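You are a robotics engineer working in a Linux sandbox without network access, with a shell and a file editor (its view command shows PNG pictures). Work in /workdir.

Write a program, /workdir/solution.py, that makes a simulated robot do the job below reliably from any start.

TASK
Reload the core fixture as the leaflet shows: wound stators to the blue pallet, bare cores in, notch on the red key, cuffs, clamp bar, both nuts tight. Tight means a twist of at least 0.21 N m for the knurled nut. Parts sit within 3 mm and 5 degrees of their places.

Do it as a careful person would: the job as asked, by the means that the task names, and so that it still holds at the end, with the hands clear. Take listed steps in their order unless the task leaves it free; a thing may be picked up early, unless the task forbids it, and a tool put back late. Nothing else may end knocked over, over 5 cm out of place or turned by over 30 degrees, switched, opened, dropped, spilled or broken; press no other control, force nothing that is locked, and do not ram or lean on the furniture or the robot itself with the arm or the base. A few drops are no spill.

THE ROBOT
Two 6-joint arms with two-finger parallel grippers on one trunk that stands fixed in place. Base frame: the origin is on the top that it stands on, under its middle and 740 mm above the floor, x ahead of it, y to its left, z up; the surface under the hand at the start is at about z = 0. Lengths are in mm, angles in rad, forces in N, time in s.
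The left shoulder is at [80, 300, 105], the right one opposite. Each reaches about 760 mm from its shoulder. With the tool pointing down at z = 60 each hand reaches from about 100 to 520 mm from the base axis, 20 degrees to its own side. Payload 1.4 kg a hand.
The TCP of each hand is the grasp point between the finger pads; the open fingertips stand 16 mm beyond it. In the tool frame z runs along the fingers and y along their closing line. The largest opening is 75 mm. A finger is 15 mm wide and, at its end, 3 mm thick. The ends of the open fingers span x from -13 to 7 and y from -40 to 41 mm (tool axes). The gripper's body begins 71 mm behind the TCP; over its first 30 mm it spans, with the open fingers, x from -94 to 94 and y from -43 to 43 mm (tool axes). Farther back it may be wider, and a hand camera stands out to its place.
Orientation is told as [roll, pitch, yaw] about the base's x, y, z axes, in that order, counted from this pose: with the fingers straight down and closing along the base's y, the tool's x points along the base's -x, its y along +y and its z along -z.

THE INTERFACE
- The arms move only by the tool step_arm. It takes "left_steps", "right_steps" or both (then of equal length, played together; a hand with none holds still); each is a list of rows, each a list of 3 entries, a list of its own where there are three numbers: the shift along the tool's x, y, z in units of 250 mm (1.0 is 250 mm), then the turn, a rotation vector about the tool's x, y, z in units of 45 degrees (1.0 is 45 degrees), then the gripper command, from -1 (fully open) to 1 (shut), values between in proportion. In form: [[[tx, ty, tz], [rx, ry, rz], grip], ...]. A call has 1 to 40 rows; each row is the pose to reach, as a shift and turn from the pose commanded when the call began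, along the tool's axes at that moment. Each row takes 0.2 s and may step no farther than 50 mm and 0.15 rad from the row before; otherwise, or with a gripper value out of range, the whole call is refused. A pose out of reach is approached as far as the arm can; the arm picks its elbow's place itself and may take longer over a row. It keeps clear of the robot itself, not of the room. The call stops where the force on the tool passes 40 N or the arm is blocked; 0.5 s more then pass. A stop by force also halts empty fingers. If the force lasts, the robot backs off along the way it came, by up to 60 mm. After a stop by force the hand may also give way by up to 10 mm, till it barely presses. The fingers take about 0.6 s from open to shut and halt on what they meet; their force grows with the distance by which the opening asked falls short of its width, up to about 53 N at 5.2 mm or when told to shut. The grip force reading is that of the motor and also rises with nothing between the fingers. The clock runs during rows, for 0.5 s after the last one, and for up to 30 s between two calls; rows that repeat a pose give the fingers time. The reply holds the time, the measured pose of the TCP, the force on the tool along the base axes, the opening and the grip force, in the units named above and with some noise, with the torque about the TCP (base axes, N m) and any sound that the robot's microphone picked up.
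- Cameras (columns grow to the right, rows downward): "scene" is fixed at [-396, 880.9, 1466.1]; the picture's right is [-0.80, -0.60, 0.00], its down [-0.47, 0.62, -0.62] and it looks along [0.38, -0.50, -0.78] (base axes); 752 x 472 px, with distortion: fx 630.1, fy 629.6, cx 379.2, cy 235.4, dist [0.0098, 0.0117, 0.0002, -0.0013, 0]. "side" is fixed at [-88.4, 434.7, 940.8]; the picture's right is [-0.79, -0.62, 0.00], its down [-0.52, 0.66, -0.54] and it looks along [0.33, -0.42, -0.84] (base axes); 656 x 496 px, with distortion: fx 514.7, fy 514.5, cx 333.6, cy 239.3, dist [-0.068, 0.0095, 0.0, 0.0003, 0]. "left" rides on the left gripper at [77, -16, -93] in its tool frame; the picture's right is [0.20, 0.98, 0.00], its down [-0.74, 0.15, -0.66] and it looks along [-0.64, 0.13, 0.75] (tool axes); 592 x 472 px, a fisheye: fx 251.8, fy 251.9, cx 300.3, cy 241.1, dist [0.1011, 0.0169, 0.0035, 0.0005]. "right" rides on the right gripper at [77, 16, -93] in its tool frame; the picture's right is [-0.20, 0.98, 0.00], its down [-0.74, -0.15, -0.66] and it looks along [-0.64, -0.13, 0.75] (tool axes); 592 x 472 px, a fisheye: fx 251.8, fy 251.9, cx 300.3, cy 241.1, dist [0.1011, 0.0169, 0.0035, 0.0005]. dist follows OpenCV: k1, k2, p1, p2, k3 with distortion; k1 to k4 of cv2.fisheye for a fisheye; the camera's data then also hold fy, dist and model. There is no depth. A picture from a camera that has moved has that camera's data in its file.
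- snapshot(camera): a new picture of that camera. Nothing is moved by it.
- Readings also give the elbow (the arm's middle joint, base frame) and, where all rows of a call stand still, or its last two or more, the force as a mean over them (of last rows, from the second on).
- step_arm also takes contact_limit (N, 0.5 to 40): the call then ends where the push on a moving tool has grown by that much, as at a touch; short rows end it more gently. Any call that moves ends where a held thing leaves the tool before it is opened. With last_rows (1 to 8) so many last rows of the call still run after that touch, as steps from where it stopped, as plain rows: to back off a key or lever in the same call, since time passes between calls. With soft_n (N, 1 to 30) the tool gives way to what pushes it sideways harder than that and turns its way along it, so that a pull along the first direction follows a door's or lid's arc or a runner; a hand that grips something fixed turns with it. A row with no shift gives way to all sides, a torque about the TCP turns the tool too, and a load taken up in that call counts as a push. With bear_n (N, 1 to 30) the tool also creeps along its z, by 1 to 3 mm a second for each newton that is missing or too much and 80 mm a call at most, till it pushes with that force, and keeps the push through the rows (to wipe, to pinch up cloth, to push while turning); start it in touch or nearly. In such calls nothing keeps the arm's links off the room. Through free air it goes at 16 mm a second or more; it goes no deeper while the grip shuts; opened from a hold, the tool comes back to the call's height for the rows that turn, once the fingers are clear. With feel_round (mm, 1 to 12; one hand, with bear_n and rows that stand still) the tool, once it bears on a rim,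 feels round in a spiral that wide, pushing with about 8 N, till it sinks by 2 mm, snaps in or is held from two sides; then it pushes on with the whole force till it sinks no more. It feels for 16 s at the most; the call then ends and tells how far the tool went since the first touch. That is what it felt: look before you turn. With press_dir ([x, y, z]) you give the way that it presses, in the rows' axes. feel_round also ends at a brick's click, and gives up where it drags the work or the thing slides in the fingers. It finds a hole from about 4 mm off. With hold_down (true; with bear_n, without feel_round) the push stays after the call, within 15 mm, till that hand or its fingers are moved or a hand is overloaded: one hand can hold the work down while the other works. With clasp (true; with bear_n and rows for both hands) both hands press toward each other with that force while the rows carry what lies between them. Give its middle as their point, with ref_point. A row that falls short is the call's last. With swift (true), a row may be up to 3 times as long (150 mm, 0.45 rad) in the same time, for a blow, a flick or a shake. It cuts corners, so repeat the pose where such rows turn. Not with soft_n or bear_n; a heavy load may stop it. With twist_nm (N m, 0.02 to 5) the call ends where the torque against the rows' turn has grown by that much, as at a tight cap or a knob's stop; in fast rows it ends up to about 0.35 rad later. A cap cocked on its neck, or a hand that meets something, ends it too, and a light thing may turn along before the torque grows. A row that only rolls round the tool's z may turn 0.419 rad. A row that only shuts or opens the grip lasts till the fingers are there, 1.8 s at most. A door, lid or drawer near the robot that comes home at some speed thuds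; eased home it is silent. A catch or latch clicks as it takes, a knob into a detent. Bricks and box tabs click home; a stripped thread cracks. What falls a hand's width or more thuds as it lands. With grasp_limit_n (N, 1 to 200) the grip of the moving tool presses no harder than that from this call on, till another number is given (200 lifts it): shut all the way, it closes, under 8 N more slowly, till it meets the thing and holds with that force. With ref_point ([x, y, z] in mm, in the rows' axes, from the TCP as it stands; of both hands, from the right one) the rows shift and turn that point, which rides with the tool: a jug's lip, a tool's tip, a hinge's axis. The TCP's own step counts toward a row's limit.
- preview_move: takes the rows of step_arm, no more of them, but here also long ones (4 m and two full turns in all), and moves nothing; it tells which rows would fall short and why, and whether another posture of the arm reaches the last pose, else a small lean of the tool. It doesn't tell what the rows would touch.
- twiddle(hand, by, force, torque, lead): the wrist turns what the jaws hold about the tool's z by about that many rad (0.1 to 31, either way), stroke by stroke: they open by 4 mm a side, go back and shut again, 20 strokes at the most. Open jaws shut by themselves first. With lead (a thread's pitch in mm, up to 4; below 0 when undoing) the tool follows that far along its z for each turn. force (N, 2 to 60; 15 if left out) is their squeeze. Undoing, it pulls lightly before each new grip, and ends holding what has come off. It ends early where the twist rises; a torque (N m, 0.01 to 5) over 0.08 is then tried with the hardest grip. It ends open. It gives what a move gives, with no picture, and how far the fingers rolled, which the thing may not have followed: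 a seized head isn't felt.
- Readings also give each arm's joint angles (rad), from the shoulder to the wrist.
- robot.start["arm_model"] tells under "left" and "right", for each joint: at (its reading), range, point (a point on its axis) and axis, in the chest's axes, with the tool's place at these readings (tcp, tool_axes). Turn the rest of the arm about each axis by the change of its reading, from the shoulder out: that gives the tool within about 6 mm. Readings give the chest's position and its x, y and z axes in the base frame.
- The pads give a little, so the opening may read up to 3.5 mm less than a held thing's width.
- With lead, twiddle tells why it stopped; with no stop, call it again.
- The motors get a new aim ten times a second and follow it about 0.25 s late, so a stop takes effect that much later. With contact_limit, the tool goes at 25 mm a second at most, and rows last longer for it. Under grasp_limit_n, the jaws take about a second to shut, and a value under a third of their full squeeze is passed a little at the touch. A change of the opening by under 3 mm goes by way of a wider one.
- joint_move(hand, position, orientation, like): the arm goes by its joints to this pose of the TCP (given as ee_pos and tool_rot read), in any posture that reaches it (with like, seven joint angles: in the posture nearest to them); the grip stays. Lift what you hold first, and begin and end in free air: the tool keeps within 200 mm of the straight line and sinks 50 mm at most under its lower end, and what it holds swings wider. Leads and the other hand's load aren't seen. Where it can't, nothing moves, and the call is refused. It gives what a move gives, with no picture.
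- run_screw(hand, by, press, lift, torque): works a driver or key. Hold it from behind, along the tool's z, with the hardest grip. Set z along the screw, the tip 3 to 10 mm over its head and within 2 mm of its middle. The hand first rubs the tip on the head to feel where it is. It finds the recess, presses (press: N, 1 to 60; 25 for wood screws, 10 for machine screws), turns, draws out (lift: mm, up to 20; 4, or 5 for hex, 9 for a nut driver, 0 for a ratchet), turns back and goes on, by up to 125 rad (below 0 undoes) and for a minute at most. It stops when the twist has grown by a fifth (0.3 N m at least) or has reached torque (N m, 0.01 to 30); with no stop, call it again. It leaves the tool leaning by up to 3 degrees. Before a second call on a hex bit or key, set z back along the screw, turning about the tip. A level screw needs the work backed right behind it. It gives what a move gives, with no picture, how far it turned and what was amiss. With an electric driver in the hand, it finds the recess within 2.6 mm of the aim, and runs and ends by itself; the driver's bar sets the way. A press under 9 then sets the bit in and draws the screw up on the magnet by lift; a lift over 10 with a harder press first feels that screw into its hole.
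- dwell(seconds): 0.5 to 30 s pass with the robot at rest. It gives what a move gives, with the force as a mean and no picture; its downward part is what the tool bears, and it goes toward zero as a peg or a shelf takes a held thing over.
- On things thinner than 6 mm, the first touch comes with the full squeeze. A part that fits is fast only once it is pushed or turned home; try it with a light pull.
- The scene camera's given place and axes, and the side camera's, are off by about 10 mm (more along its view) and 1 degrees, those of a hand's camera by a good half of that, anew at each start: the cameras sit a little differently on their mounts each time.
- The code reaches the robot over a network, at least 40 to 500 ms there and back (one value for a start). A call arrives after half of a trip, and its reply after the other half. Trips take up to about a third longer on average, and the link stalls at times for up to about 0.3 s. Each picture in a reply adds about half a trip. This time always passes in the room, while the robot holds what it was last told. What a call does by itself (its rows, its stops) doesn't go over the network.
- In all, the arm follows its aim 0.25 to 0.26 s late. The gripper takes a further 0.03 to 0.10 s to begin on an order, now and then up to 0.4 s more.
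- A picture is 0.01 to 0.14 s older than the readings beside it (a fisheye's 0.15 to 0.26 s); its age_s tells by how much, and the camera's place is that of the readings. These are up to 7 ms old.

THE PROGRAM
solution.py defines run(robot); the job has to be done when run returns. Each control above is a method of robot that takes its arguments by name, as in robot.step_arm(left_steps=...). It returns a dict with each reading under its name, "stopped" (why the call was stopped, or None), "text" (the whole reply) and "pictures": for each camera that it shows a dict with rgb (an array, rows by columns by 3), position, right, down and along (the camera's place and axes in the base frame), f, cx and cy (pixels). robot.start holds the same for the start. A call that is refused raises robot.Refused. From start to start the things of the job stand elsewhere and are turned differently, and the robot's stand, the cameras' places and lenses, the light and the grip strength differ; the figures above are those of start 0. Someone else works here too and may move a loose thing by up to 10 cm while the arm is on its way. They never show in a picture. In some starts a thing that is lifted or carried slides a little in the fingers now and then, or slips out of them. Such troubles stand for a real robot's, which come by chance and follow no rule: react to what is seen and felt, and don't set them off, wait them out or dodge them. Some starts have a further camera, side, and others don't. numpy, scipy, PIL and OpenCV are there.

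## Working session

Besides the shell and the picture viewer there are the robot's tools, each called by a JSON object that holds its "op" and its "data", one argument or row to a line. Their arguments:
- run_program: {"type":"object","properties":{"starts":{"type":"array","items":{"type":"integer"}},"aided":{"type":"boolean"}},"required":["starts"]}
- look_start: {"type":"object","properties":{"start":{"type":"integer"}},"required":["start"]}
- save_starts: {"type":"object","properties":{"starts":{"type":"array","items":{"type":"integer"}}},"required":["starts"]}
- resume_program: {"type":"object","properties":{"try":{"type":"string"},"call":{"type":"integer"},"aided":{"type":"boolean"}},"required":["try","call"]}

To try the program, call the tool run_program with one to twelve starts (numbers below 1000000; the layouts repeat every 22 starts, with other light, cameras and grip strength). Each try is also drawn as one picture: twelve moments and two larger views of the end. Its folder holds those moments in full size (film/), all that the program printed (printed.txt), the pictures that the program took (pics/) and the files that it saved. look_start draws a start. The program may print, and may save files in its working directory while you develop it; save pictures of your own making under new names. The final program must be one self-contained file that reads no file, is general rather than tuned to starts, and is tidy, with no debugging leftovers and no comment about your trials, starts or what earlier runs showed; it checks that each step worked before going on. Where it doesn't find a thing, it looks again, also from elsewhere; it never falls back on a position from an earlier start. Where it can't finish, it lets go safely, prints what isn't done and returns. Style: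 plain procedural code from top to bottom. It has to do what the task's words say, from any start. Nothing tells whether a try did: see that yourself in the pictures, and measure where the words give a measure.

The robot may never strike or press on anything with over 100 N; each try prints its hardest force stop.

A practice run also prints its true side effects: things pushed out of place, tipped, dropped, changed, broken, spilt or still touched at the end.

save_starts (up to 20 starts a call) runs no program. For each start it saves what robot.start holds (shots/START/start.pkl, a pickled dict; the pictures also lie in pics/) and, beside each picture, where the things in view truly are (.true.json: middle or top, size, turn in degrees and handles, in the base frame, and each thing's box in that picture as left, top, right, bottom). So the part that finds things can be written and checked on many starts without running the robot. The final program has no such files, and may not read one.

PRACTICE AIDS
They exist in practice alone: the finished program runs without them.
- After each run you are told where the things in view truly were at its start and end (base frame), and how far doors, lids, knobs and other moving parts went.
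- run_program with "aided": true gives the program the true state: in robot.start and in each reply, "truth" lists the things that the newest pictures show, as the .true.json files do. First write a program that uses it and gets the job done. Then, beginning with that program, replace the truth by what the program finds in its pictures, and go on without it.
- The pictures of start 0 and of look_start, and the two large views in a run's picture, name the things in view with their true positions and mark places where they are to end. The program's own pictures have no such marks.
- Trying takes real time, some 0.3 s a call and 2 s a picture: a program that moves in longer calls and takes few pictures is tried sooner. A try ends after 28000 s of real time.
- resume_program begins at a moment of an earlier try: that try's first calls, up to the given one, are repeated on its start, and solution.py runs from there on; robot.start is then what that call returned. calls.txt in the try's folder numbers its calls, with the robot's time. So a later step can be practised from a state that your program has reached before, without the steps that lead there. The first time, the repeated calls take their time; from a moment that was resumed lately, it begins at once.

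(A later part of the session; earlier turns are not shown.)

```bash
cd /workdir; cat src/a_geom.py src/b_models.py src/c_vision.py
```

```text
"""Reloads the core fixture: stators to the pallet, then cores, cuffs, clamp bar and nuts.

The hand cameras first calibrate the arms against the fixture and find the parts. Each part is
then looked at again, gripped, measured in the hand, steered over its place and checked there.
Lengths are in mm and angles in rad. A pose is a pair (position, rotation matrix).
"""
import cv2
import numpy as np
from scipy.ndimage import median_filter
from scipy.optimize import linear_sum_assignment
from scipy.spatial.transform import Rotation

# ---------------------------------------------------------------- geometry and kinematics

HANDS = ("right", "left")
SIDE = {"right": -1.0, "left": 1.0}
UP = np.array([0.0, 0.0, 1.0])
TOOL_DOWN = np.diag([-1.0, 1.0, -1.0])
WRIST = np.array([-44.0, 0.0, -166.3])
JOINT_LOW = np.array([-2.58, -1.535, 0.035, -1.535, 0.035, -2.059])
JOINT_HIGH = np.array([3.019, 2.059, 3.054, 1.535, 3.106, 2.059])


def norm(v):
    return np.sqrt((v * v).sum(-1))


def unit(v):
    return v / (norm(v)[..., None] + 1e-9)


def cross(a, b):
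    return a[..., [1, 2, 0]] * b[..., [2, 0, 1]] - a[..., [2, 0, 1]] * b[..., [1, 2, 0]]


def turn(axis, angle):
    """Rotation matrices about the axis numbered 0, 1 or 2."""
    i, j = (axis + 1) % 3, (axis + 2) % 3
    rot = np.zeros(np.shape(angle) + (3, 3))
    rot[..., axis, axis] = 1
    rot[..., i, i] = rot[..., j, j] = np.cos(angle)
    rot[..., j, i] = np.sin(angle)
    rot[..., i, j] = -np.sin(angle)
    return rot


def from_vector(vector):
    return Rotation.from_rotvec(vector).as_matrix()


def to_vector(rot):
    return Rotation.from_matrix(rot).as_rotvec()


def compose(a, b):
    return a[0] + (a[1] @ b[0][..., None])[..., 0], a[1] @ b[1]


def invert(pose):
    rot = np.swapaxes(pose[1], -1, -2)
    return -(rot @ pose[0][..., None])[..., 0], rot


def carry(pose, points):
    """Points given in a pose's frame, in the frame that the pose is given in."""
    return pose[0][..., None, :] + points @ np.swapaxes(pose[1], -1, -2)


def nudge(pose, step):
    """A pose shifted by step[:3] and turned about its own origin by step[3:]."""
    return pose[0] + step[..., :3], from_vector(step[..., 3:]) @ pose[1]


def difference(pose, base):
    """The step that nudges the base to the pose."""
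    return np.concatenate([pose[0] - base[0], to_vector(pose[1] @ base[1].T)], -1)


def lever(arm):
    """Maps a small shift and turn of a body to that of its point at the end of the arm."""
    matrix = np.eye(6)
    matrix[:3, 3:] = cross(np.eye(3), arm).T
    return matrix


def tilt_of(pose):
    return np.arccos(np.clip(pose[1][..., 2, 2], -1, 1))


def heading_of(pose):
    return np.arctan2(pose[1][..., 1, 0], pose[1][..., 0, 0])


def chain(hand, q):
    """The tool's pose as it is read at one or many sets of joint angles, and a point and the axis of each joint."""
    side = SIDE[hand]
    swing = turn(2, -side * q[..., 0])
    upper = swing @ turn(1, q[..., 1])
    fore = upper @ turn(1, q[..., 2] - np.pi / 2)
    bend = fore @ turn(1, q[..., 3] - np.pi / 2)
    lean = bend @ turn(0, side * (q[..., 4] - np.pi / 2))
    rot = lean @ turn(2, side * q[..., 5]) @ TOOL_DOWN
    base = [60.0, 300 * side, 0] + 105 * swing[..., 2]
    shoulder = base + 20 * swing[..., 0]
    elbow = shoulder + 264 * upper[..., 2]
    knuckle = elbow + 245 * fore[..., 0] + 60 * fore[..., 2]
    wrist = knuckle - 74 * bend[..., 2]
    points = np.stack([base, shoulder, elbow, knuckle, wrist, wrist], -2)
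    axes = np.stack([-side * swing[..., 2], *[swing[..., 1]] * 3, side * bend[..., 0], side * lean[..., 2]], -2)
    return (wrist - rot @ WRIST, rot), points, axes


def chain_angles(hand, pose):
    """Joint angles for one or many tool poses as they are read; NaN where the arm is too short."""
    side = SIDE[hand]
    wrist = pose[0] + pose[1] @ WRIST - [60, 300 * side, 105]
    swing = np.arctan2(wrist[..., 1], wrist[..., 0])
    rot = turn(2, -swing) @ pose[1] @ TOOL_DOWN
    bend = np.arctan2(rot[..., 0, 2], rot[..., 2, 2])
    lean = -np.arcsin(np.clip(rot[..., 1, 2], -1, 1))
    roll = np.arctan2(rot[..., 1, 0], rot[..., 1, 1])
    out = norm(wrist[..., :2]) - 20 + 74 * np.sin(bend)
    up = wrist[..., 2] + 74 * np.cos(bend)
    upper, fore, span = 264.0, np.hypot(245, 60), np.hypot(out, up)
    with np.errstate(invalid="ignore"):
        shoulder = np.arctan2(out, up) - np.arccos((upper**2 + span**2 - fore**2) / (2 * upper * span))
        elbow = np.arccos((span**2 - upper**2 - fore**2) / (2 * upper * fore)) + np.arctan2(60, 245)
    return np.stack([-side * swing, shoulder, elbow, bend + np.pi - shoulder - elbow,
                     np.pi / 2 + side * lean, side * roll], -1)


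# ---------------------------------------------------------------- shapes

def circle(radius, z, x=0.0, y=0.0, spacing=3.5):
    """Points on a level circle, each with its tangent."""
    angle = np.linspace(0, 2 * np.pi, max(12, 2 * int(np.pi * radius / spacing)), endpoint=False)
    cos, sin, zero = np.cos(angle), np.sin(angle), 0 * angle
    return np.stack([x + radius * cos, y + radius * sin, z + zero, -sin, cos, zero], 1)


def path(corners, spacing=6.0):
    """Points along a chain of straight lines, each with its tangent."""
    rows = []
    for a, b in zip(np.array(corners[:-1], float), np.array(corners[1:], float)):
        count = max(2, int(norm(b - a) / spacing))
        rows += [[*(a + (b - a) * (k + 0.5) / count), *unit(b - a)] for k in range(count)]
    return np.array(rows)


def rectangle(half_x, half_y, z, spacing=6.0):
    return path([(half_x * i, half_y * j, z) for i, j in ((1, 1), (-1, 1), (-1, -1), (1, -1), (1, 1))], spacing)


def tube(outer, low, high, inner=0.0, x=0.0, y=0.0):
    """A solid as its middle, its half sizes and its outer and inner radius."""
    return [x, y, (low + high) / 2, 0, 0, (high - low) / 2, outer, inner]


def box(half_x, half_y, low, high, x=0.0, y=0.0):
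    return [x, y, (low + high) / 2, half_x, half_y, (high - low) / 2, 0, 0]


NESTS = np.array([[0.0, y, 0.0] for y in (-126, -42, 42, 126)])
STUDS = np.array([[0.0, y, 0.0] for y in (-84, 84)])
POCKETS = np.array([[x, y, 0.0] for x in (39, -39) for y in (-39, 39)])

SHAPES = {
    "fixture": dict(
        edges=np.vstack([circle(r, z, y=y) for _, y, _ in NESTS for r, z in ((35.75, 37.6), (25.6, 10), (25.6, 28.9))]
                        + [rectangle(45, 174.7, 10)]),
        probes=np.vstack([circle(35.75, 37.6, y=y, spacing=16) for _, y, _ in NESTS] + [rectangle(45, 174.7, 10, 45)]),
        solids=[box(45, 175, 0, 10)]
        + [tube(*size, y=y) for _, y, _ in NESTS for size in ((32, 10, 30, 25.6), (35.75, 30, 38, 28.5))]
        + [tube(*size, y=y) for _, y, _ in STUDS for size in ((6, 10, 60), (4, 60, 82))]),
    "pallet": dict(
        edges=np.vstack([circle(r, z, x, y, 5) for x, y, _ in POCKETS for r, z in ((31.85, 27.4), (26.3, 19.6), (25.8, 7.7))]
                        + [rectangle(80.1, 80.1, 5.8)]),
        probes=np.vstack([circle(31.85, 27.4, x, y, 16) for x, y, _ in POCKETS] + [rectangle(80.1, 80.1, 5.8, 16)]),
        solids=[box(80, 80, 0, 8)]
        + [tube(*size, x, y) for x, y, _ in POCKETS for size in ((32, 8, 20, 26), (32, 20, 28, 29))]),
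    "leaflet": dict(
        probes=path([(0, 210, 200), (0, 210, 0), (0, -210, 0), (0, -210, 200)], 14),
        solids=[box(65, 212, 0, 300, x=63)]),
    "bar": dict(
        edges=np.vstack([circle(11.5, 8, y=y) for _, y, _ in NESTS] + [circle(4.5, 8, y=y) for _, y, _ in STUDS]
                        + [rectangle(22, 160, 8, 4), circle(9.5, 32)]),
        probes=np.vstack([circle(11.5, 8, y=y, spacing=9) for _, y, _ in NESTS] + [rectangle(22, 160, 8, 20)]),
        solids=[box(22, 160, 0, 8), tube(9.5, 8, 32)], colour="brass", level=8, rest=0),
    "stator": dict(
        rings=[(28, 12.5), (28, -12.5), (14.2, -12.5)], walls=[(28, -12.5, 12.5)],
        solids=[tube(28, -12.5, 12.5, 14.2), tube(24.5, 12.5, 23.5, 15.5), tube(24.5, -23.5, -12.5, 15.5)],
        painted=slice(1, 3), colour="copper", level=38, rest=24),
    "core": dict(
        rings=[(28, 12.5), (24, 12.5), (14.2, 12.5), (28, -12.5)], walls=[(28, -12.5, 12.5)],
        solids=[tube(28, -12.5, 12.5, 14.2)], painted=slice(0), colour=None, level=26, rest=12.5),
    "cuff": dict(
        rings=[(25.8, 8), (11.5, 7.5), (26, -1.5), (11.5, -8.5)], walls=[(26, -1.5, 8)],
        solids=[tube(26, -1.5, 8.5, 11.5), tube(13.8, -8.5, -1.5, 11.5)],
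        painted=slice(1), colour="cream", level=16, rest=8.5),
    "nut": dict(
        rings=[(13.1, 9), (4.1, 9), (13.6, -1.7)], walls=[(13.8, -1.7, 8.5)],
        solids=[tube(13.8, -1.7, 9, 4), tube(8, -9, -1.7, 4)], painted=slice(2), colour="brass", level=16, rest=9),
}

# For each kind of part: the height of the grip on it, its width there, the fingers' opening for it,
# its weight, in how many of 36 turns it looks alike, how deep it enters its seat, and its seats.
for name, row in {"stator": (5, 56, 70, 2.5, 36, 9, "pallet", POCKETS + 34.2 * UP),
                  "core": (5, 56, 70, 2.5, 1, 7, "fixture", NESTS + 42.3 * UP),
                  "cuff": (6.5, 52, 66, 0.2, 36, 6, "fixture", NESTS + 56.8 * UP),
                  "bar": (20, 22, 42, 2.0, 2, 16, "fixture", np.array([66 * UP])),
                  "nut": (6, 28, 44, 0.4, 36, 8, "fixture", STUDS + 83 * UP)}.items():
    SHAPES[name].update(zip(("grip", "width", "opening", "weight", "alike", "entry", "stand", "seats"), row))

# How each kind is worked into its seat: the radius of the circles, the lean, the swing about the vertical,
# the height over its seat that it is told to reach, and the height under which it counts as in.
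for name, row in {"stator": (7, 0.08, 0, -3, 4), "core": (7, 0.08, 0.06, -3, 3), "cuff": (7, 0.1, 0, -3, 4.3),
                  "bar": (6, 0, 0.025, -3, 5), "nut": (4, 0, 0, 3, 12)}.items():
    SHAPES[name].update(zip(("circle", "lean", "swing", "depth", "home"), row))

# The camera pole between the arms, and each arm's foot with its plate.
ROBOT_SOLIDS = [tube(58, 0, 75), tube(36, 75, 130), tube(22, 130, 900)] + [
    solid for y in (-300, 300) for solid in (tube(42, 0, 150, x=60, y=y), box(37, 101, 0, 6, 60, y))]

# The robot keeps these balls on the right gripper (middle, radius) clear of these rods (ends, radius).
GUARD_BALLS = np.array([(x, sign * y, z, r) for sign in (1, -1) for x, y, z, r in
                        ((-1, 38, 3, 14), (-33, 41, -30, 17), (-6, 46, -57, 24), (-75, 46, -64, 23))]
                       + [(85, 19, -112, 18), (-50, 0, -135, 50), (-60, 0, -225, 45)], float)
GUARD_RODS = np.array([(0, 0, 0, -40, 0, 600, 18), (5, 0, 30, -8, 0, 65, 45)]
                      + [rod for y in (-300, 300) for rod in ((55, y, 36, 60, y, 90, 58), (60, y - 72, 36, 60, y + 72, 36, 41))],
                      float)

# A finger as (x, distance out from its pad, z) in the tool frame: its tip part, then its root part.
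FINGER_PARTS = (np.array([(9.6, 0, 14.5), (9.6, 2, 14.5), (-1.4, 0, 14.5), (-1.4, 2, 14.5), (9.6, 0, -14.5), (9.6, 7, -14.5),
                          (-29.4, 0, -14.5), (-29.4, 4, -14.5)]),
                np.array([(9.6, 0, -14.5), (9.6, 7, -14.5), (-29.4, 0, -14.5), (-29.4, 4, -14.5), (9.6, 0, -63.5),
                          (9.6, 24, -53.5), (9.6, 24, -63.5), (-68.4, 0, -53.5), (-68.4, 20, -57.5)]))
# The edges by which the camera's place on the gripper is found, for the finger on its side and the other.
BOTH_EDGES = [[(8.6, 0.3, 14.2), (8.6, 2, 14.2)], [(-16.4, 0, -0.6), (-35.3, 1.3, -21.6), (-54.3, 2.8, -41.3)]]
FINGER_EDGES = (BOTH_EDGES + [[(9.2, 2.1, 13.4), (9.5, 6.9, -14.7), (9.6, 22.9, -53.9)]],
                BOTH_EDGES + [[(9.9, 1, 13.2), (10, 5.8, -14.5), (10, 19.4, -47.6)], [(9, 21.8, -49.6), (8.5, 22.5, -63.6)]])


# ---------------------------------------------------------------- pictures

def nominal_mount(hand):
    along = unit(np.array([-0.6427, 0.1333 * SIDE[hand], 0.7544]))
    right = np.array([0.2032 * SIDE[hand], 0.9791, 0.0])
    right = unit(right - along * (along @ right))
    return np.array([77.4, -16 * SIDE[hand], -94.0]), np.stack([right, cross(along, right), along], 1)


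def project(view, local):
    """Fisheye pixels of points given in the camera's frame."""
    x, y, z = np.moveaxis(local.astype(np.float32), -1, 0)
    fx, fy, cx, cy, k1, k2, k3, k4 = view["lens"]
    radius = np.sqrt(x * x + y * y) + 1e-6
    angle = np.arctan2(radius, z)
    square = angle * angle
    scale = angle * (1 + square * (k1 + square * (k2 + square * (k3 + square * k4)))) / radius
    return np.stack([x * scale * fx + cx, y * scale * fy + cy], -1)


def pixels(view, points):
    return project(view, (points - view["pose"][0]) @ view["pose"][1])


def sample(image, where):
    flat = where.reshape(-1, 2).astype(np.float32)
    grid = np.vstack([flat, np.zeros((512 - len(flat) % 512, 2), np.float32)]).reshape(-1, 512, 2)
    values = cv2.remap(image, grid, None, cv2.INTER_LINEAR).reshape((-1,) + image.shape[2:])
    return values[:len(flat)].reshape(where.shape[:-1] + image.shape[2:]).astype(np.float32)


def make_view(picture):
    """Edge maps of a picture. An edge is a vector of its strength at twice the angle of its normal."""
    rgb = np.array(picture["rgb"])
    rows, cols = np.ogrid[:rgb.shape[0], :rgb.shape[1]]
    lit = (np.hypot(cols - picture["cx"], rows - picture["cy"]) < 298).astype(np.uint8)
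    lit[:2] = lit[-2:] = lit[:, :2] = lit[:, -2:] = 0
    smooth = cv2.GaussianBlur(rgb.astype(np.float32), (0, 0), 0.7)
    gain = 150 / (cv2.GaussianBlur(smooth.mean(2), (0, 0), 2)[..., None] + 0.3 * smooth.mean() + 15)
    gx, gy = (gain * cv2.Sobel(smooth, cv2.CV_32F, *order, scale=1 / 8) for order in ((1, 0), (0, 1)))
    size = np.sqrt((gx * gx + gy * gy).mean(2))[..., None] + 1e-3
    edge = np.dstack([(gx * gx - gy * gy).mean(2), 2 * (gx * gy).mean(2)]) / size
    return dict(rgb=rgb, lit=lit, clear=lit, edge=(edge * 64).astype(np.int16),
                flow=(cv2.GaussianBlur(edge / (size + 4), (0, 0), 2.0) * 1000).astype(np.int16),
                lens=[float(v) for v in (picture["f"], picture["fy"], picture["cx"], picture["cy"], *picture["dist"])])


def ramp(value, low, high):
    return np.clip((value - low) / (high - low), 0, 1)


def chroma(rgb):
    """Log ratios of red to green and of green to blue."""
    level = np.log(cv2.GaussianBlur(rgb.astype(np.float32), (0, 0), 0.8) + 8)
    return level[..., :2] - level[..., 1:]


def add_colours(view, bench):
    """Maps of how much each pixel looks like each material, judged against the bench's colour."""
    red, yellow = np.moveaxis(chroma(view["rgb"]) - bench, -1, 0)
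    level = cv2.blur(view["rgb"].max(2), (3, 3)).astype(np.float32)
    light, glare = level / np.percentile(level[view["clear"] > 0], 60), ramp(level, 240, 252)
    maps = dict(
        blue=ramp(-yellow, 0.12, 0.25),
        copper=ramp(red, 0.1, 0.24) * ramp(yellow - 0.15 * red, -0.03, 0.03) * ramp(1.4 * red - yellow, -0.05, 0.1),
        brass=np.maximum(ramp(yellow, 0.24, 0.4) * ramp(0.65 * yellow - red, 0, 0.08) * ramp(red, -0.08, 0), 0.45 * glare),
        cream=np.maximum(ramp(yellow - 0.5 * abs(red - 0.05), 0.05, 0.11) * ramp(-yellow, -0.36, -0.27)
                         * ramp(yellow - red, 0, 0.04) * ramp(light, 0.5, 0.8), 0.6 * glare),
        red=ramp(red - 2 * np.maximum(yellow, 0), 0.05, 0.45))
    view.update({name: (255 * values).astype(np.uint8) for name, values in maps.items()})


def finger_points(points, sign, width):
    return points * [1, sign, 1] + [0, sign * width / 2, 0]


def mask_gripper(view, mount):
    """Marks the pixels that the gripper itself covers as not clear."""
    hulls = [finger_points(part, sign, view["width"]) for part in FINGER_PARTS for sign in (1, -1)]
    hulls.append(np.array([(x, y, z) for x, z in ((-94, -58), (8, -68), (8, -150)) for y in (-43, 43)], float))
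    covered = np.zeros_like(view["lit"])
    for hull in hulls:
        dense = (hull[:, None, None] + (hull[None, :, None] - hull[:, None, None]) * np.linspace(0, 1, 5)[:, None])
        outline = project(view, carry(invert(mount), dense.reshape(-1, 3)))
        cv2.fillConvexPoly(covered, cv2.convexHull(outline.astype(np.int32)), 1)
    view["clear"] = view["lit"] & (1 - cv2.dilate(covered, np.ones((7, 7), np.uint8)))


def placed_edges(pose, edges):
    return carry(pose, edges[:, :3]), edges[:, 3:] @ np.swapaxes(pose[1], -1, -2)


def placed_solids(pose, solids):
    """Solids as rows of their middle, their sizes and their axes."""
    solids = np.array(solids, float)
    return np.hstack([carry(pose, solids[:, :3]), solids[:, 3:], np.tile(pose[1].ravel(), (len(solids), 1))])


def hidden(points, eye, solids, skin=0.5):
    """Which points lie behind one of the solids, seen from the eye."""
    boxes, tubes = solids[solids[:, 6] == 0], solids[solids[:, 6] > 0]
    start, ray = (np.einsum("pbi,bij->pbj", vectors - boxes[:, :3], boxes[:, 8:].reshape(-1, 3, 3))
                  for vectors in (points[:, None], eye[None, None]))
    low, high = np.sort([(sign * (boxes[:, 3:6] - skin) - start) / (ray - start + 1e-7) for sign in (1, -1)], 0)
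    boxed = (np.maximum(low.max(-1), 0) < np.minimum(high.min(-1), 1)).any(1)
    half, outer, inner, axis = tubes[:, 5] - skin, tubes[:, 6] - skin, tubes[:, 7], tubes[:, 10::3]
    start, ray = points[:, None] - tubes[:, :3], (eye - points)[:, None]
    start_z, ray_z = (start * axis).sum(-1), (ray * axis).sum(-1) + 1e-7
    low, high = np.clip(np.sort([(-half - start_z) / ray_z, (half - start_z) / ray_z], 0), 0, 1)
    a = (ray * ray).sum(-1) - ray_z**2 + 1e-9
    b = (start * ray).sum(-1) - start_z * ray_z
    c = (start * start).sum(-1) - start_z**2
    least, first, last = (c + t * (2 * b + a * t) for t in (np.clip(-b / a, low, high), low, high))
    walled = (np.maximum(first, last) > (inner + skin)**2) | (inner == 0)
    return boxed | ((high > low) & (least < outer**2) & walled).any(1)


def across(tangent):
    """What to multiply an edge vector with to get its strength along this tangent."""
    x, y = tangent[..., 0], tangent[..., 1]
    return np.stack([y * y - x * x, -2 * x * y], -1) / (x * x + y * y + 1e-12)[..., None]


def match_edges(view, points, tangents, centre, reach):
    """Looks for the edges within some pixels of where they should be.

    Gives the normal equations for a shift and a turn about the centre, and how many points are
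    in sight and how many of them lie on an edge.
    """
    spots = pixels(view, points)
    seen = sample(view["clear"], spots) > 0
    if seen.sum() < 4:
        return np.zeros((6, 6)), np.zeros(6), 0, 0.0
    points, tangents, spots = points[seen], tangents[seen], spots[seen]
    slope = (pixels(view, points[:, None] + 0.25 * np.eye(3)) - spots[:, None]) * 4
    along = (slope * tangents[..., None]).sum(1)
    normal = unit(along[:, ::-1] * [1, -1])
    steps = np.arange(-int(5 * reach) - 1, int(5 * reach) + 2) * 0.5
    edge = sample(view["edge"], spots[:, None] + steps[:, None] * normal[:, None]) / 64
    strength = np.maximum(2 * (edge * across(along)[:, None]).sum(-1) - norm(edge), 0)
    before, at, after = strength[:, :-2], strength[:, 1:-1], strength[:, 2:]
    merit = (at >= before) * (at > after) * at / (at + 5) * np.exp(-0.5 * (steps[1:-1] / reach)**2)
    best = np.arange(len(points)), merit.argmax(1)
    before, at, after = before[best], at[best], after[best]
    offset = steps[1:-1][best[1]] + 0.25 * (before - after) / np.minimum(before - 2 * at + after, -1e-6)
    trust = (merit[best] > 0) * at**2 / (at**2 + 9)
    offset = np.where(trust > 0, offset, 0)
    weight = trust / (1 + (2 * offset / reach)**2) / reach**2
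    gain = (slope * normal[:, None]).sum(-1)
    rows = np.hstack([gain, cross(points - centre, gain)])
    return (rows.T * weight) @ rows, (rows.T * weight) @ offset, len(points), (trust * np.exp(-offset**2 / 2)).sum()


def edge_merit(view, poses, probes):
    """For many poses: how well each probe lies along an edge of the picture."""
    points, tangents = placed_edges([part.astype(np.float32) for part in compose(invert(view["pose"]), poses)],
                                    probes.astype(np.float32))
    spots = project(view, points)
    merit = (sample(view["flow"], spots) * across(project(view, points + tangents) - spots)).sum(-1) / 1000
    return merit * sample(view["clear"], spots)


def evolve(merit, poses, spread, rounds, size=400):
    """The best pose found by varying the better ones less and less. The spread is a 6 x 6 factor."""
    random = np.random.default_rng(0)
    scores = np.concatenate([merit((poses[0][k:k + 2000], poses[1][k:k + 2000]))
                             for k in range(0, len(poses[0]), 2000)])
    for k in range(rounds):
        best = np.argsort(-scores)[:max(4, int(size / 8 * 0.7**k))]
        parents = np.resize(best, size)
        young = nudge((poses[0][parents], poses[1][parents]), random.normal(size=(size, 6)) @ spread.T * 0.75**k)
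        poses = [np.concatenate([old[best], new]) for old, new in zip(poses, young)]
        scores = np.concatenate([scores[best], merit(young)])
    return (poses[0][scores.argmax()], poses[1][scores.argmax()]), scores.max()
```

```bash
cd /workdir; cat src/d_calib.py
```

```text
# ---------------------------------------------------------------- calibration

# One Gaussian belief holds six numbers each for an arm's joint offsets, their play, their passing errors,
# the camera's place on the gripper and the place of the arm's foot, and then where the two stands are.
ARM_INDEX = {"right": 0, "left": 30}
OFFSET, PLAY, PASSING, MOUNT, FOOT = range(0, 30, 6)
STAND_INDEX = {"fixture": 60, "pallet": 63}
PASSING_ERROR = 0.002
TRUST = 0.3
FLEX = np.array([0, 2, 1, 10, 10, 0]) * 1e-6
GRIPPER_MIDDLE, GRIPPER_WEIGHT = np.array([-30.0, 0.0, -110.0]), 10.0
belief = {}


def foot_point(hand):
    return np.array([60, 300 * SIDE[hand], 0])


def reset_belief():
    arm_mean = np.r_[np.zeros(6), [-0.0012] * 6, np.zeros(16), -0.018, 0]
    arm_spread = np.r_[[0.035] * 6, [0.0012] * 6, [PASSING_ERROR] * 6, [0.7] * 3, [0.0025] * 3, 2, 3, 2, 0.004, 0.004, 0]
    shared = np.vstack([np.vstack([np.zeros((FOOT, 6)), lever(foot_point(hand))]) for hand in HANDS] + [np.zeros((6, 6))])
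    belief["mean"] = np.r_[arm_mean, arm_mean, 245, -40, 0, 280, -330, 0]
    belief["cov"] = (np.diag(np.r_[arm_spread, arm_spread, 25, 130, 0.07, 100, 200, 0.3]**2 + 1e-10)
                     + shared * np.array([0, 0, 3, 0.006, 0.009, 0])**2 @ shared.T)
    belief["joints"] = {hand: np.zeros(6) for hand in HANDS}
    belief["stands"] = ["fixture"]


def arm_numbers(hand, first):
    return belief["mean"][ARM_INDEX[hand] + first:][:6]


def stand_pose(name):
    x, y, yaw = belief["mean"][STAND_INDEX[name]:][:3]
    return np.array([x, y, 0.0]), turn(2, yaw)


def mount_pose(hand):
    return nudge(nominal_mount(hand), arm_numbers(hand, MOUNT))


def readings_pose(hand):
    """The frame in which an arm's readings are given."""
    return compose(nudge((foot_point(hand), np.eye(3)), arm_numbers(hand, FOOT)), (-foot_point(hand), np.eye(3)))


def forward(hand, q):
    """The tool's pose at one or many sets of true joint angles, and a point and the axis of each joint."""
    frame, (tool, points, axes) = readings_pose(hand), chain(hand, q)
    return compose(frame, tool), carry(frame, points), axes @ frame[1].T


def inverse(hand, pose):
    return chain_angles(hand, compose(invert(readings_pose(hand)), pose))


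def jacobian(hand, q, point):
    """How a point of the tool frame shifts, and the tool turns, as each joint turns."""
    tool, points, axes = forward(hand, q)
    return np.vstack([cross(axes, tool[0] + tool[1] @ point - points).T, axes.T])


def joint_error(hand, q, way, load):
    """True less read joint angles, given the way in which each joint moved last and the weight in the hand."""
    weight = GRIPPER_WEIGHT + load
    flex = FLEX * weight * jacobian(hand, q, GRIPPER_MIDDLE * GRIPPER_WEIGHT / weight)[2]
    return arm_numbers(hand, OFFSET) + arm_numbers(hand, PLAY) * way + arm_numbers(hand, PASSING) - flex


def corrected(hand, joints, way, load):
    return joints + joint_error(hand, joints + arm_numbers(hand, OFFSET), way, load)


def aim_view(view):
    """Sets the view's tool and camera poses from its joint readings."""
    hand = view["hand"]
    view["tool"], view["points"], view["axes"] = forward(hand, corrected(hand, view["joints"], view["way"], view["load"]))
    view["pose"] = compose(view["tool"], mount_pose(hand))


def stand_basis(view, name, centre):
    """How a stand seems to shift at the centre, and to turn, for a change of each number of the belief."""
    joints = np.vstack([cross(view["axes"], centre - view["points"]).T, view["axes"].T])
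    mount = lever(centre - view["pose"][0]) @ np.kron(np.eye(2), view["tool"][1])
    foot = lever(centre - foot_point(view["hand"]))
    basis = np.zeros((6, len(belief["mean"])))
    basis[:, ARM_INDEX[view["hand"]]:][:, :30] = -np.hstack([joints, joints * view["way"], joints, mount, foot])
    basis[:, STAND_INDEX[name]:][:, :3] = lever(centre - stand_pose(name)[0])[:, [0, 1, 5]]
    return basis


def fit_mount(hand, views):
    """Finds the camera's place on the gripper from the outline of the open fingers."""
    view = dict(views[0], pose=nominal_mount(hand))
    for key in ("edge", "flow"):
        view[key] = np.mean([v[key] for v in views], 0, dtype=np.float32)
    chains = [finger_points(np.array(chain), sign, view["width"])
              for sign, finger in zip((-SIDE[hand], SIDE[hand]), FINGER_EDGES) for chain in finger]
    edges = np.vstack([path(chain, 2.0) for chain in chains])
    factor = np.zeros((6, 6))
    factor[:3, :3], factor[3:, 3:] = view["pose"][1] * [7, 7, 16], 0.01 * np.eye(3)
    poses = nudge((np.zeros(3), np.eye(3)), np.random.default_rng(0).normal(size=(32000, 6)) * [1, 1, 1, 0, 0, 0] @ factor.T)
    (shift, _), _ = evolve(lambda poses: edge_merit(view, poses, edges[::2]).sum(1), poses, np.diag([1.5] * 3 + [0] * 3), 6)
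    step, prior = np.r_[-shift, 0, 0, 0], np.linalg.inv(factor @ factor.T)
    for reach in (3, 2, 2, 1.5, 1, 1, 1):
        view["pose"] = nudge(nominal_mount(hand), step)
        info, pull, seen, hits = match_edges(view, edges[:, :3], edges[:, 3:], view["pose"][0], reach)
        step -= np.linalg.solve(info + prior, pull + prior @ step)
    arm_numbers(hand, MOUNT)[:] = step
    return hits / max(seen, 1)


def shown_edges(view, name, solids):
    """The points and tangents of a stand's edges that a view should show."""
    cover = np.vstack([solids] + [placed_solids(stand_pose(other), SHAPES[other]["solids"]) for other in belief["stands"]])
    edges = np.hstack(placed_edges(stand_pose(name), SHAPES[name]["edges"]))
    edges = edges[sample(view["clear"], pixels(view, edges[:, :3])) > 0]
    return edges[~hidden(edges[:, :3], view["pose"][0], cover)]


def search_stands(view, probes, count):
    """The middle of some edge points and its pose in the camera's frame, searched as far as the belief leaves it open."""
    centre = probes[:, :3].mean(0)
    basis, probes = stand_basis(view, "fixture", centre), probes - np.r_[centre, 0, 0, 0]
    factor = np.linalg.cholesky(1.5 * basis @ belief["cov"] @ basis.T + np.diag([3, 3, 3, 0.008, 0.008, 0.008])**2)
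    poses = nudge((centre, np.eye(3)), np.random.default_rng(0).normal(size=(count, 6)) @ factor.T)
    spread = np.minimum(0.5 * norm(factor), [3, 3, 5, 0.03, 0.03, 0.02])
    pose, _ = evolve(lambda poses: edge_merit(view, poses, probes).sum(1), poses, np.diag(spread), 7, min(400, count // 8))
    return centre, compose(invert(view["pose"]), pose)


def fit_belief(view, solids, found=None):
    """The belief that fits the stands' edges best, starting at a found pose or else at the present belief."""
    start, prior = belief["mean"], np.linalg.inv(belief["cov"])
    fixture = stand_pose("fixture")
    for reach in (0, 0, 0) * bool(found) + (3, 2, 1.5, 1, 1):
        info, pull, seen, hits = prior.copy(), prior @ (start - belief["mean"]), 0, 0
        for name in belief["stands"] if reach else ["fixture"]:
            if reach:
                edges, centre = shown_edges(view, name, solids), stand_pose(name)[0]
                weight, push, count, good = match_edges(view, edges[:, :3], edges[:, 3:], centre, reach)
                seen, hits = seen + count, hits + good
            else:
                centre, rot = compose(compose(stand_pose(name), invert(fixture)), (found[0], np.eye(3)))
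                weight = np.diag([10, 10, 3, 1e4, 1e5, 1e5])
                push = weight @ difference(compose(view["pose"], found[1]), (centre, rot))
            basis = stand_basis(view, name, centre)
            info, pull = info + TRUST * basis.T @ weight @ basis, pull + TRUST * basis.T @ push
        belief["mean"] = belief["mean"] + np.linalg.solve(info, pull)
        aim_view(view)
    mean, belief["mean"] = belief["mean"], start
    aim_view(view)
    return dict(mean=mean, info=info, seen=seen, hits=hits, surprise=(mean - start) @ prior @ (mean - start))


def localise(view, solids=np.zeros((0, 17)), wide=0, keep=True):
    """Corrects the belief by the fixture and the pallet in a view. Gives how many edge points fit."""
    hand, fade = view["hand"], np.ones(len(belief["mean"]))
    fade[ARM_INDEX[hand] + PASSING:][:6] = 0.9 * np.exp(-norm(view["joints"] - belief["joints"][hand]))
    belief["joints"][hand] = view["joints"]
    belief["mean"] = belief["mean"] * fade
    belief["cov"] = belief["cov"] * np.outer(fade, fade) + np.diag(1 - fade**2) * PASSING_ERROR**2
    aim_view(view)
    if wide:
        probes = np.hstack(placed_edges(stand_pose("fixture"), SHAPES["fixture"]["probes"]))
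        fit = fit_belief(view, solids, search_stands(view, probes, wide))
    else:
        fit = fit_belief(view, solids)
        probes = np.vstack([shown_edges(view, name, solids) for name in belief["stands"]])
        if len(probes) > 80 and fit["hits"] < 0.7 * fit["seen"]:
            other = fit_belief(view, solids, search_stands(view, probes[::1 + len(probes) // 170], 1600))
            fit = max(fit, other, key=lambda option: option["hits"] - option["surprise"])
    view["fit"] = (fit["seen"], fit["hits"], fit["surprise"])
    good = fit["hits"] > max(25, 0.4 * fit["seen"]) + fit["surprise"]
    if good and keep:
        belief.update(mean=fit["mean"], cov=np.linalg.inv(fit["info"]))
        aim_view(view)
    return fit["hits"] * good


def calibrate(views):
    """Calibrates both arms from the survey's views, the one that shows the fixture best first."""
    for hand in HANDS:
        own = [view for view in views if view["hand"] == hand]
        if fit_mount(hand, [view for view in own if view["width"] > 70]) < 0.6:
            return False
        for view in own:
            mask_gripper(view, mount_pose(hand))
            aim_view(view)
    for hand in HANDS:
        facing = [view for view in views if view["hand"] == hand and abs(view["tool"][0][1]) < 190]
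        hits = [localise(view, wide=12000, keep=False) for view in facing]
        if max(hits) < 200 or not localise(facing[np.argmax(hits)], wide=12000):
            return False
        for k in np.argsort(hits)[-2::-1]:
            localise(facing[k], wide=3200)
    return True
```

```bash
cd /workdir; cat src/e_parts.py
```

```text
# ---------------------------------------------------------------- finding the parts

WANTED = {"stator": 4, "core": 4, "cuff": 4, "bar": 1, "nut": 2}
CELL = 2.0
BENCH = np.dstack(np.meshgrid(np.arange(-30, 690, CELL), np.arange(-780, 780, CELL), [0.0], indexing="ij"))
NO_SOLIDS = np.zeros((0, 17))
ANGLES = np.radians(np.arange(0, 360, 2.5))


def outline(shape, spacing, side=0.12):
    """A round part's edges for an eye on its x side. The side is its radius over the eye's distance."""
    across_x, across_y = side, np.sqrt(1 - side**2)
    return np.vstack([circle(r, z, spacing=spacing) for r, z in shape["rings"]]
                     + [path([(r * across_x, sign * r * across_y, z) for z in ends], spacing)
                        for r, *ends in shape["walls"] for sign in (1, -1)])


def prepare_shapes():
    """For each round part: coloured patches, and how much of them and of its edges shows from each side."""
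    for shape in SHAPES.values():
        if "rings" not in shape:
            continue
        rows = [np.zeros((0, 6))]
        for _, _, z, _, _, half, outer, inner in shape["solids"][shape["painted"]]:
            width = (outer - inner) / 2
            for r, height, outward, upward in ((outer, z, 2 * half, 0), (inner, z, -2 * half, 0),
                                               *[(inner + k * width, z + sign * half, 0, sign * width)
                                                 for k in (0.5, 1.5) for sign in (1, -1)]):
                ring = circle(r, height, spacing=10)
                normal = outward * cross(ring[:, 3:], UP) + upward * UP
                rows.append(np.hstack([ring[:, :3], normal * 2 * np.pi * r / len(ring)]))
        shape["patches"], shape["probes"] = np.vstack(rows), outline(shape, 8)
        solids = placed_solids((np.zeros(3), np.eye(3)), shape["solids"])
        shape["patch_share"], shape["probe_share"] = [], []
        for angle in np.linspace(0, np.pi, 37):
            sight = np.array([np.sin(angle), 0, np.cos(angle)])
            shape["patch_share"].append(np.maximum(shape["patches"][:, 3:] @ sight, 0)
                                        * ~hidden(shape["patches"][:, :3], 220 * sight, solids))
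            shape["probe_share"].append(norm(cross(shape["probes"][:, 3:], sight))
                                        * ~hidden(shape["probes"][:, :3], 220 * sight, solids))


def facing(poses, eye):
    """Round parts turned about their axes till their x faces the eye, and the angle of sight's index."""
    axis, sight = poses[1][..., 2], unit(eye - poses[0] + 1e-3)
    lift = np.clip((axis * sight).sum(-1), -1, 1)
    x = unit(sight - lift[..., None] * axis)
    return (poses[0], np.stack([x, cross(axis, x), axis], -1)), np.rint(np.arccos(lift) * 36 / np.pi).astype(int)


def colour_share(kind, view, poses):
    """The areas of a round part that show its colour in a view, and that should."""
    shape = SHAPES[kind]
    turned, index = facing(poses, view["pose"][0])
    spots = pixels(view, carry(turned, shape["patches"][:, :3]))
    area = np.array(shape["patch_share"])[index] * sample(view["clear"], spots)
    return (area * sample(view[shape["colour"]], spots)).sum(-1) / 255, area.sum(-1)


def part_merit(kind, views, poses):
    shape, merit = SHAPES[kind], 0
    for view in views:
        if "rings" not in shape:
            merit += edge_merit(view, poses, shape["probes"]).sum(1)
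            continue
        turned, index = facing(poses, view["pose"][0])
        merit += (edge_merit(view, turned, shape["probes"]) * np.array(shape["probe_share"])[index]).sum(1)
        if shape["colour"]:
            coloured, whole = colour_share(kind, view, poses)
            merit += np.maximum(coloured - 0.4 * whole, 0.2 * (coloured - 0.4 * whole)) / 25
    return merit


def fit_part(kind, pose, views, solids=NO_SOLIDS, spread=(3, 3, 3, 0.08, 0.08, 0.08), start=None):
    """Fits a part that is thought to be at a pose to the views. Gives its pose and the share of its edges found."""
    shape, prior = SHAPES[kind], np.diag(1 / np.array(spread, float)**2)
    step = difference(start or pose, pose)
    for reach in (2.5, 2, 1.5, 1, 1):
        now, info, pull, seen, hits = nudge(pose, step), prior, -prior @ step, 0, 0
        cover = np.vstack([solids, placed_solids(now, shape["solids"])])
        for view in views:
            eye = view["pose"][0]
            if "rings" in shape:
                side = shape["walls"][0][0] / max(norm(cross(eye - now[0], now[1][:, 2])), 40)
                points, tangents = placed_edges(facing(now, eye)[0], outline(shape, 2.0, side))
            else:
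                points, tangents = placed_edges(now, shape["edges"])
            shown = ~hidden(points, eye, cover)
            weight, push, count, good = match_edges(view, points[shown], tangents[shown], now[0], reach)
            info, pull, seen, hits = info + 0.3 * weight, pull + 0.3 * push, seen + count, hits + good
        step = step + np.linalg.solve(info, pull)
    return nudge(pose, step), hits / max(seen, 40)


def sight_of(view, centre, radius, solids):
    """How well a view shows a ball: the share of it in clear sight, less from afar."""
    points = centre + circle(radius, 0, spacing=99)[:, :3] * np.tile([[1], [0.4]], (6, 1))
    shown = (sample(view["clear"], pixels(view, points)) > 0) & ~hidden(points, view["pose"][0], solids)
    return shown.mean()**2 * min(1, 250 / norm(view["pose"][0] - centre))**2


def votes(views, colour, level):
    """A map of the bench: how much the views agree on a colour, or else on a core's twelve slots."""
    offsets = np.arange(-13, 14) * CELL
    ring = np.hypot(*np.meshgrid(offsets, offsets))
    slots = np.exp(12j * np.arctan2(*np.meshgrid(offsets, offsets))) * ramp(-abs(ring - 20.5), -4.5, -2.5)
    total, weights, points = 0, 0.02, (BENCH + level * UP).astype(np.float32)
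    for view in views:
        local = (points - view["pose"][0].astype(np.float32)) @ view["pose"][1].astype(np.float32)
        spots, distance = project(view, local), norm(local)
        weight = sample(view["clear"], spots) * (300 * (view["pose"][0][2] - level) / distance**2)**2
        if colour:
            value = sample(view[colour], spots) / 255
        else:
            grey = np.log(sample(view["rgb"][..., 1], spots) + 8)
            value = np.hypot(*[cv2.filter2D(grey, -1, part) for part in (slots.real, slots.imag)]) / 25
        total, weights = total + weight * value, weights + weight
    return (total / weights).astype(np.float32)


def peaks(values, count, gap, least):
    """The bench points with the highest values, at least a gap apart."""
    values, found = values.copy(), []
    while len(found) < count and values.max() > least:
        row, col = np.unravel_index(values.argmax(), values.shape)
        found.append(BENCH[row, col])
        cv2.circle(values, (int(col), int(row)), int(gap / CELL), 0, -1)
    return found


def scatter(centre, shifts, tilt, count):
    """Random poses round a point, tilted by up to some angle and turned any way."""
    random = np.random.default_rng(0)
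    rot = turn(2, random.uniform(0, 2 * np.pi, count)) @ turn(1, tilt * random.uniform(0, 1, count))
    return centre + random.normal(size=(count, 3)) * shifts, rot


def best_views(views, centre, radius, solids):
    sights = np.array([sight_of(view, centre + 10 * UP, radius, solids) for view in views])
    return [views[k] for k in np.argsort(-sights)[:4] if sights[k] > max(0.1, 0.25 * sights.max())]


def polar_levels(view, pose, radii, height):
    """Log colours on rings round a part's axis, at each 2.5 degrees, and whether they are in clear sight."""
    points = turn(2, ANGLES)[:, None, :, 0] * radii[:, None] + height * UP
    spots = pixels(view, carry(pose, points))
    return np.log(sample(view["rgb"], spots) + 8), sample(view["clear"], spots)


def red_mark(pose, views):
    """The angle round a core at which its red tooth is, and how clearly that shows."""
    redness = 0
    for view in views:
        levels, clear = polar_levels(view, pose, np.array([19.5, 21, 22.5, 24, 25]), 12.5)
        red = (levels @ [1, -0.5, -0.5]).mean(1)
        redness += clear.min(1) * (red - np.median(red)) / len(views)
    near = (redness.argmax() + np.arange(-4, 5)) % len(ANGLES)
    weights = np.maximum(redness[near] - 0.3 * redness.max(), 0)
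    return np.angle((weights * np.exp(1j * ANGLES[near])).sum()), redness.max()


def lead_marks(pose, view):
    """How clearly the arc of coloured leads shows on the upper end of a stator."""
    levels, clear = polar_levels(view, pose, np.arange(15.5, 24, 0.5), 23.5)
    green = levels @ [-1, 2, -1]
    return median_filter((green[:, 4:] - green[:, :-4]) * clear[:, 2:-2], (25, 1), mode="wrap").max()


def quality(kind, pose, views, edges, least=0.0):
    """From 0 to 1: how well a fitted part agrees with the views. Missing colour lowers it, down to a least share."""
    if kind == "bar":
        return edges
    if kind == "core":
        return edges * (0.6 + 0.4 * ramp(red_mark(pose, views)[1], 0.04, 0.12))
    coloured, whole = np.sum([colour_share(kind, view, pose) for view in views], 0)
    return edges * np.clip(coloured / (0.65 * whole + 1e-9), least, 1)


def headed(kind, pose, views, before):
    """A pose turned about its axis: a core's so that x is at its notch, another round part's as it was before."""
    if kind == "core":
        return pose[0], pose[1] @ turn(2, red_mark(pose, views)[0])
    return pose if kind == "bar" else (pose[0], pose[1] @ turn(2, heading_of(compose(invert(pose), before))))


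def levelled(kind, pose, score, views, solids, least):
    """The part standing level on the bench, if that fits the views about as well as its pose does."""
    rest = SHAPES[kind]["rest"]
    if tilt_of(pose) > 0.4 or pose[0][2] > rest + 9:
        return pose, score
    level = np.r_[pose[0][:2], rest + 0.5], turn(2, heading_of(pose))
    start, _ = evolve(lambda poses: part_merit(kind, views, poses),
                      nudge(level, np.random.default_rng(0).normal(size=(200, 6)) * [3, 3, 1.5, 0, 0, 0]),
                      np.diag([1, 1, 0.5, 0, 0, 0]), 3, 60)
    level, edges = fit_part(kind, level, views, solids, (9, 9, 1.5, 0.004, 0.004, 0.05), start)
    fit = quality(kind, level, views, edges, least)
    return (level, max(score, fit)) if fit > score - 0.06 else (pose, score)


def search_part(kind, centre, views, solids, shifts=(4, 4, 5)):
    """The pose of a round part near a point, and how well it fits."""
    shape = SHAPES[kind]
    views = best_views(views, centre, shape["solids"][0][6], solids)
    if not views:
        return None, 0

    def merit(poses):
        return part_merit(kind, views, poses) - len(views) * np.maximum(shape["rest"] - 2 - poses[0][:, 2], 0)

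    poses = scatter(centre, shifts, {"stator": 1.6, "core": 0.3}.get(kind, 0.7), 1000)
    pose, _ = evolve(merit, poses, np.diag([2.5, 2.5, 3, 0.15, 0.15, 0.15]), 8, 200)
    pose, edges = fit_part(kind, pose, views, solids)
    pose, score = levelled(kind, pose, quality(kind, pose, views, edges), views, solids, 0)
    return headed(kind, pose, views, pose), score


def track_part(kind, pose, views, solids, spread, least):
    """The pose of a part near where it is thought to be, and how well it fits."""
    spread = np.array(spread, float)

    def merit(poses):
        return part_merit(kind, views, poses) - 0.4 * ((difference(poses, pose) / spread)**2).sum(1)

    steps = np.random.default_rng(0).normal(size=(600, 6)) * spread
    start, _ = evolve(merit, nudge(pose, steps), np.diag(spread / 2), 6, 150)
    found, edges = fit_part(kind, pose, views, solids, spread, start)
    return headed(kind, found, views, pose), quality(kind, found, views, edges, least)


def search_flat(kind, centre, views, shifts, heading, lean=0.0):
    """The pose of a flat-standing thing near a point, by its edges. The heading is a range of angles."""
    random = np.random.default_rng(0)
    poses = (centre + random.normal(size=(1500, 3)) * [*shifts, 0],
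             turn(2, random.uniform(*heading, 1500)) @ turn(1, lean))
    return evolve(lambda poses: part_merit(kind, views, poses), poses, np.diag([3, 3, 0, 0, 0, 0.025]), 6, 150)


def blob(values):
    """The middle and the heading of the long axis of the biggest patch on a map of the bench."""
    _, labels, stats, _ = cv2.connectedComponentsWithStats((values > 0.5).astype(np.uint8))
    if len(stats) < 2 or stats[1:, 4].max() * CELL**2 < 3000:
        return None, 0
    points = BENCH[labels == 1 + stats[1:, 4].argmax()]
    axis = np.linalg.eigh(np.cov(points[:, :2].T))[1][:, 1]
    return points.mean(0), np.arctan2(axis[1], axis[0])


# ---------------------------------------------------------------- what is where

world = {}


def solids_of(kind, pose):
    return placed_solids(pose, SHAPES[kind]["solids"])


def seat_pose(seat):
    kind, number = seat
    return compose(stand_pose(SHAPES[kind]["stand"]), (SHAPES[kind]["seats"][number], np.eye(3)))


def all_solids(without=None):
    """Everything that stands on the bench, but for one part and what is in a hand."""
    parts = [part for part in world["parts"] if part is not without and not part["hand"]]
    return np.vstack([world["fixed"]] + [solids_of(name, stand_pose(name)) for name in belief["stands"]]
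                     + [solids_of(part["kind"], part["pose"]) for part in parts])


def distances(points, solids, reach=1e9):
    """For sets of points: how near each set comes to each solid. Solids beyond the reach are left out."""
    points = points.astype(np.float32)
    flat = points.reshape(-1, 3)
    low, high = flat.min(0, initial=np.inf), flat.max(0, initial=-np.inf)
    for solid in solids.astype(np.float32):
        axes = solid[8:].reshape(3, 3)
        extent = abs(axes) @ (solid[3:6] + solid[6] * np.array([1, 1, 0])) + reach
        if (solid[:3] - extent < high).all() and (solid[:3] + extent > low).all():
            x, y, z = abs(axes.T @ (flat - solid[:3]).T) - solid[3:6, None]
            side = np.hypot(np.maximum(x, 0), np.maximum(y, 0)) + np.minimum(np.maximum(x, y), 0)
            side = np.maximum(side - solid[6], solid[7] - side) if solid[7] else side - solid[6]
            gap = np.hypot(np.maximum(side, 0), np.maximum(z, 0)) + np.minimum(np.maximum(side, z), 0)
            yield gap.reshape(points.shape[:-1])


def nearest(points, solids, reach=150):
    least = np.full(points.shape[:-1], reach, np.float32)
    for gaps in distances(points, solids, reach):
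        np.minimum(least, gaps, out=least)
    return least


def parts_of(kind):
    return [part for part in world["parts"] if part["kind"] == kind]


def doubt(point):
    """How much better than usual a find has to fit: far from the fixture, or where one has proved false."""
    aside = abs(point[1] - stand_pose("fixture")[0][1])
    return 0.35 * ramp(aside, 480, 520) + 0.12 * sum(norm(point - ghost) < 20 for ghost in world["ghosts"])


def find_bar(views, solids):
    centre, heading = blob(votes(views, "brass", SHAPES["bar"]["level"]))
    if centre is None or not (views := best_views(views, centre, 60, solids)):
        return None, 0
    pose, _ = search_flat("bar", centre, views, (12, 12), heading - np.pi / 2 + np.array([-0.08, 0.08]))
    return fit_part("bar", pose, views, solids, (3, 3, 1, 0.01, 0.01, 0.03))


def find_round_parts(kind, views, solids):
    shape, radius = SHAPES[kind], SHAPES[kind]["solids"][0][6]
    values = votes(views, shape["colour"], shape["level"])
    if shape["colour"]:
        taken = np.vstack([world["fixed"]] + [solids_of(part["kind"], part["pose"]) for part in world["parts"]
                                              if SHAPES[part["kind"]]["colour"] == shape["colour"]])
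        values[values > 0.05] *= nearest(BENCH[values > 0.05] + 5 * UP, taken) > 5
        values = cv2.GaussianBlur(values, (0, 0), 0.6 * radius / CELL)
    centres = peaks(values, WANTED[kind] + 3, 1.6 * radius, 0.14 if shape["colour"] else 0.4)
    return [search_part(kind, centre + (shape["rest"] + 4) * UP, views, solids) for centre in centres
            if all(norm((centre - part["pose"][0])[:2]) > 1.3 * radius for part in parts_of(kind))]


def discover(kind, views):
    """Adds the parts of a kind that the views show and that aren't known yet."""
    found = [find_bar(views, all_solids())] if kind == "bar" else find_round_parts(kind, views, all_solids())
    ranked = sorted([(score - doubt(pose[0]), pose) for pose, score in found if pose], key=lambda item: -item[0])
    for score, pose in ranked:
        apart = all(norm(pose[0] - part["pose"][0]) > 0.65 * SHAPES[kind]["width"] for part in parts_of(kind))
        if score > 0.3 and apart and len(parts_of(kind)) < WANTED[kind]:
            world["parts"].append(dict(kind=kind, pose=pose, score=score, seat=None, hand=None, misses=0, sure=False,
                                       faulty=False))


def find_pallet(views):
    centre, _ = blob(votes(views, "blue", 8))
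    if centre is None or not (views := best_views(views, centre, 50, NO_SOLIDS)):
        return False
    pose, _ = search_flat("pallet", centre, views, (4, 4), (-np.pi / 4, np.pi / 4))
    index = STAND_INDEX["pallet"] + np.arange(3)
    belief["mean"][index] = *pose[0][:2], heading_of(pose)
    belief["cov"][index, index] = np.array([3, 3, 0.03])**2
    belief["stands"].append("pallet")
    return fit_part("pallet", pose, views)[1] > 0.35


def find_leaflet(views):
    """The leaflet's board as an obstacle, if one stands beyond the fixture."""
    centre = stand_pose("fixture")[0] + [280, 50, 5]
    views = best_views(views, centre - [60, 0, 0], 110, NO_SOLIDS)
    poses = [search_flat("leaflet", centre + [0, shift, 0], views, (30, 50), (-0.2, 0.2), 0.528) for shift in (-80, 80)]
    pose, merit = max(poses, key=lambda item: item[1])
    return solids_of("leaflet", pose) if merit > 12 else NO_SOLIDS


def map_clutter(views):
    """How far each point of the bench is from anything unknown that shows edges in every view."""
    least = np.full(BENCH.shape[:2], 1e4, np.float32)
    for view in views:
        spots = pixels(view, BENCH + 10 * UP)
        energy = sample(cv2.dilate(norm(view["flow"].astype(np.float32)), np.ones((5, 5))), spots)
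        near = (sample(view["clear"], spots) > 0) & (norm(BENCH - view["pose"][0]) < 520)
        least[near] = np.minimum(least, energy)[near]
    busy = least > 170
    busy[busy] = nearest(BENCH[busy] + 8 * UP, all_solids()) > 12
    world["room"] = cv2.distanceTransform((~busy).astype(np.uint8), cv2.DIST_L2, 5) * CELL


def room_at(points):
    return sample(world["room"], ((points - BENCH[0, 0]) / CELL)[..., 1::-1])


def map_bench(views):
    """Calibrates the arms and finds the stands, the obstacles and the parts."""
    if not calibrate(views):
        return False
    world.update(parts=[], ghosts=[], fixed=placed_solids((np.zeros(3), np.eye(3)), ROBOT_SOLIDS))
    for hand in HANDS:
        own = [view for view in views if view["hand"] == hand]
        world[hand] = np.median([np.median(chroma(view["rgb"])[view["clear"] > 0][::9], 0) for view in own], 0)
    for view in views:
        aim_view(view)
        add_colours(view, world[view["hand"]])
    if not find_pallet(views):
        return False
    belief["cov"] *= 2
    for view in views:
        localise(view)
    dots = [sum(sample(view["red"], pixels(view, carry(stand_pose("fixture"), NESTS + [x, 0, 38]))).sum()
                for view in views) for x in (32.5, -32.5)]
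    belief["mean"][STAND_INDEX["fixture"] + 2] += np.pi * (dots[1] > dots[0])
    world["fixed"] = np.vstack([world["fixed"], find_leaflet(views)])
    for kind in WANTED:
        discover(kind, views)
    map_clutter(views)
    return True
```

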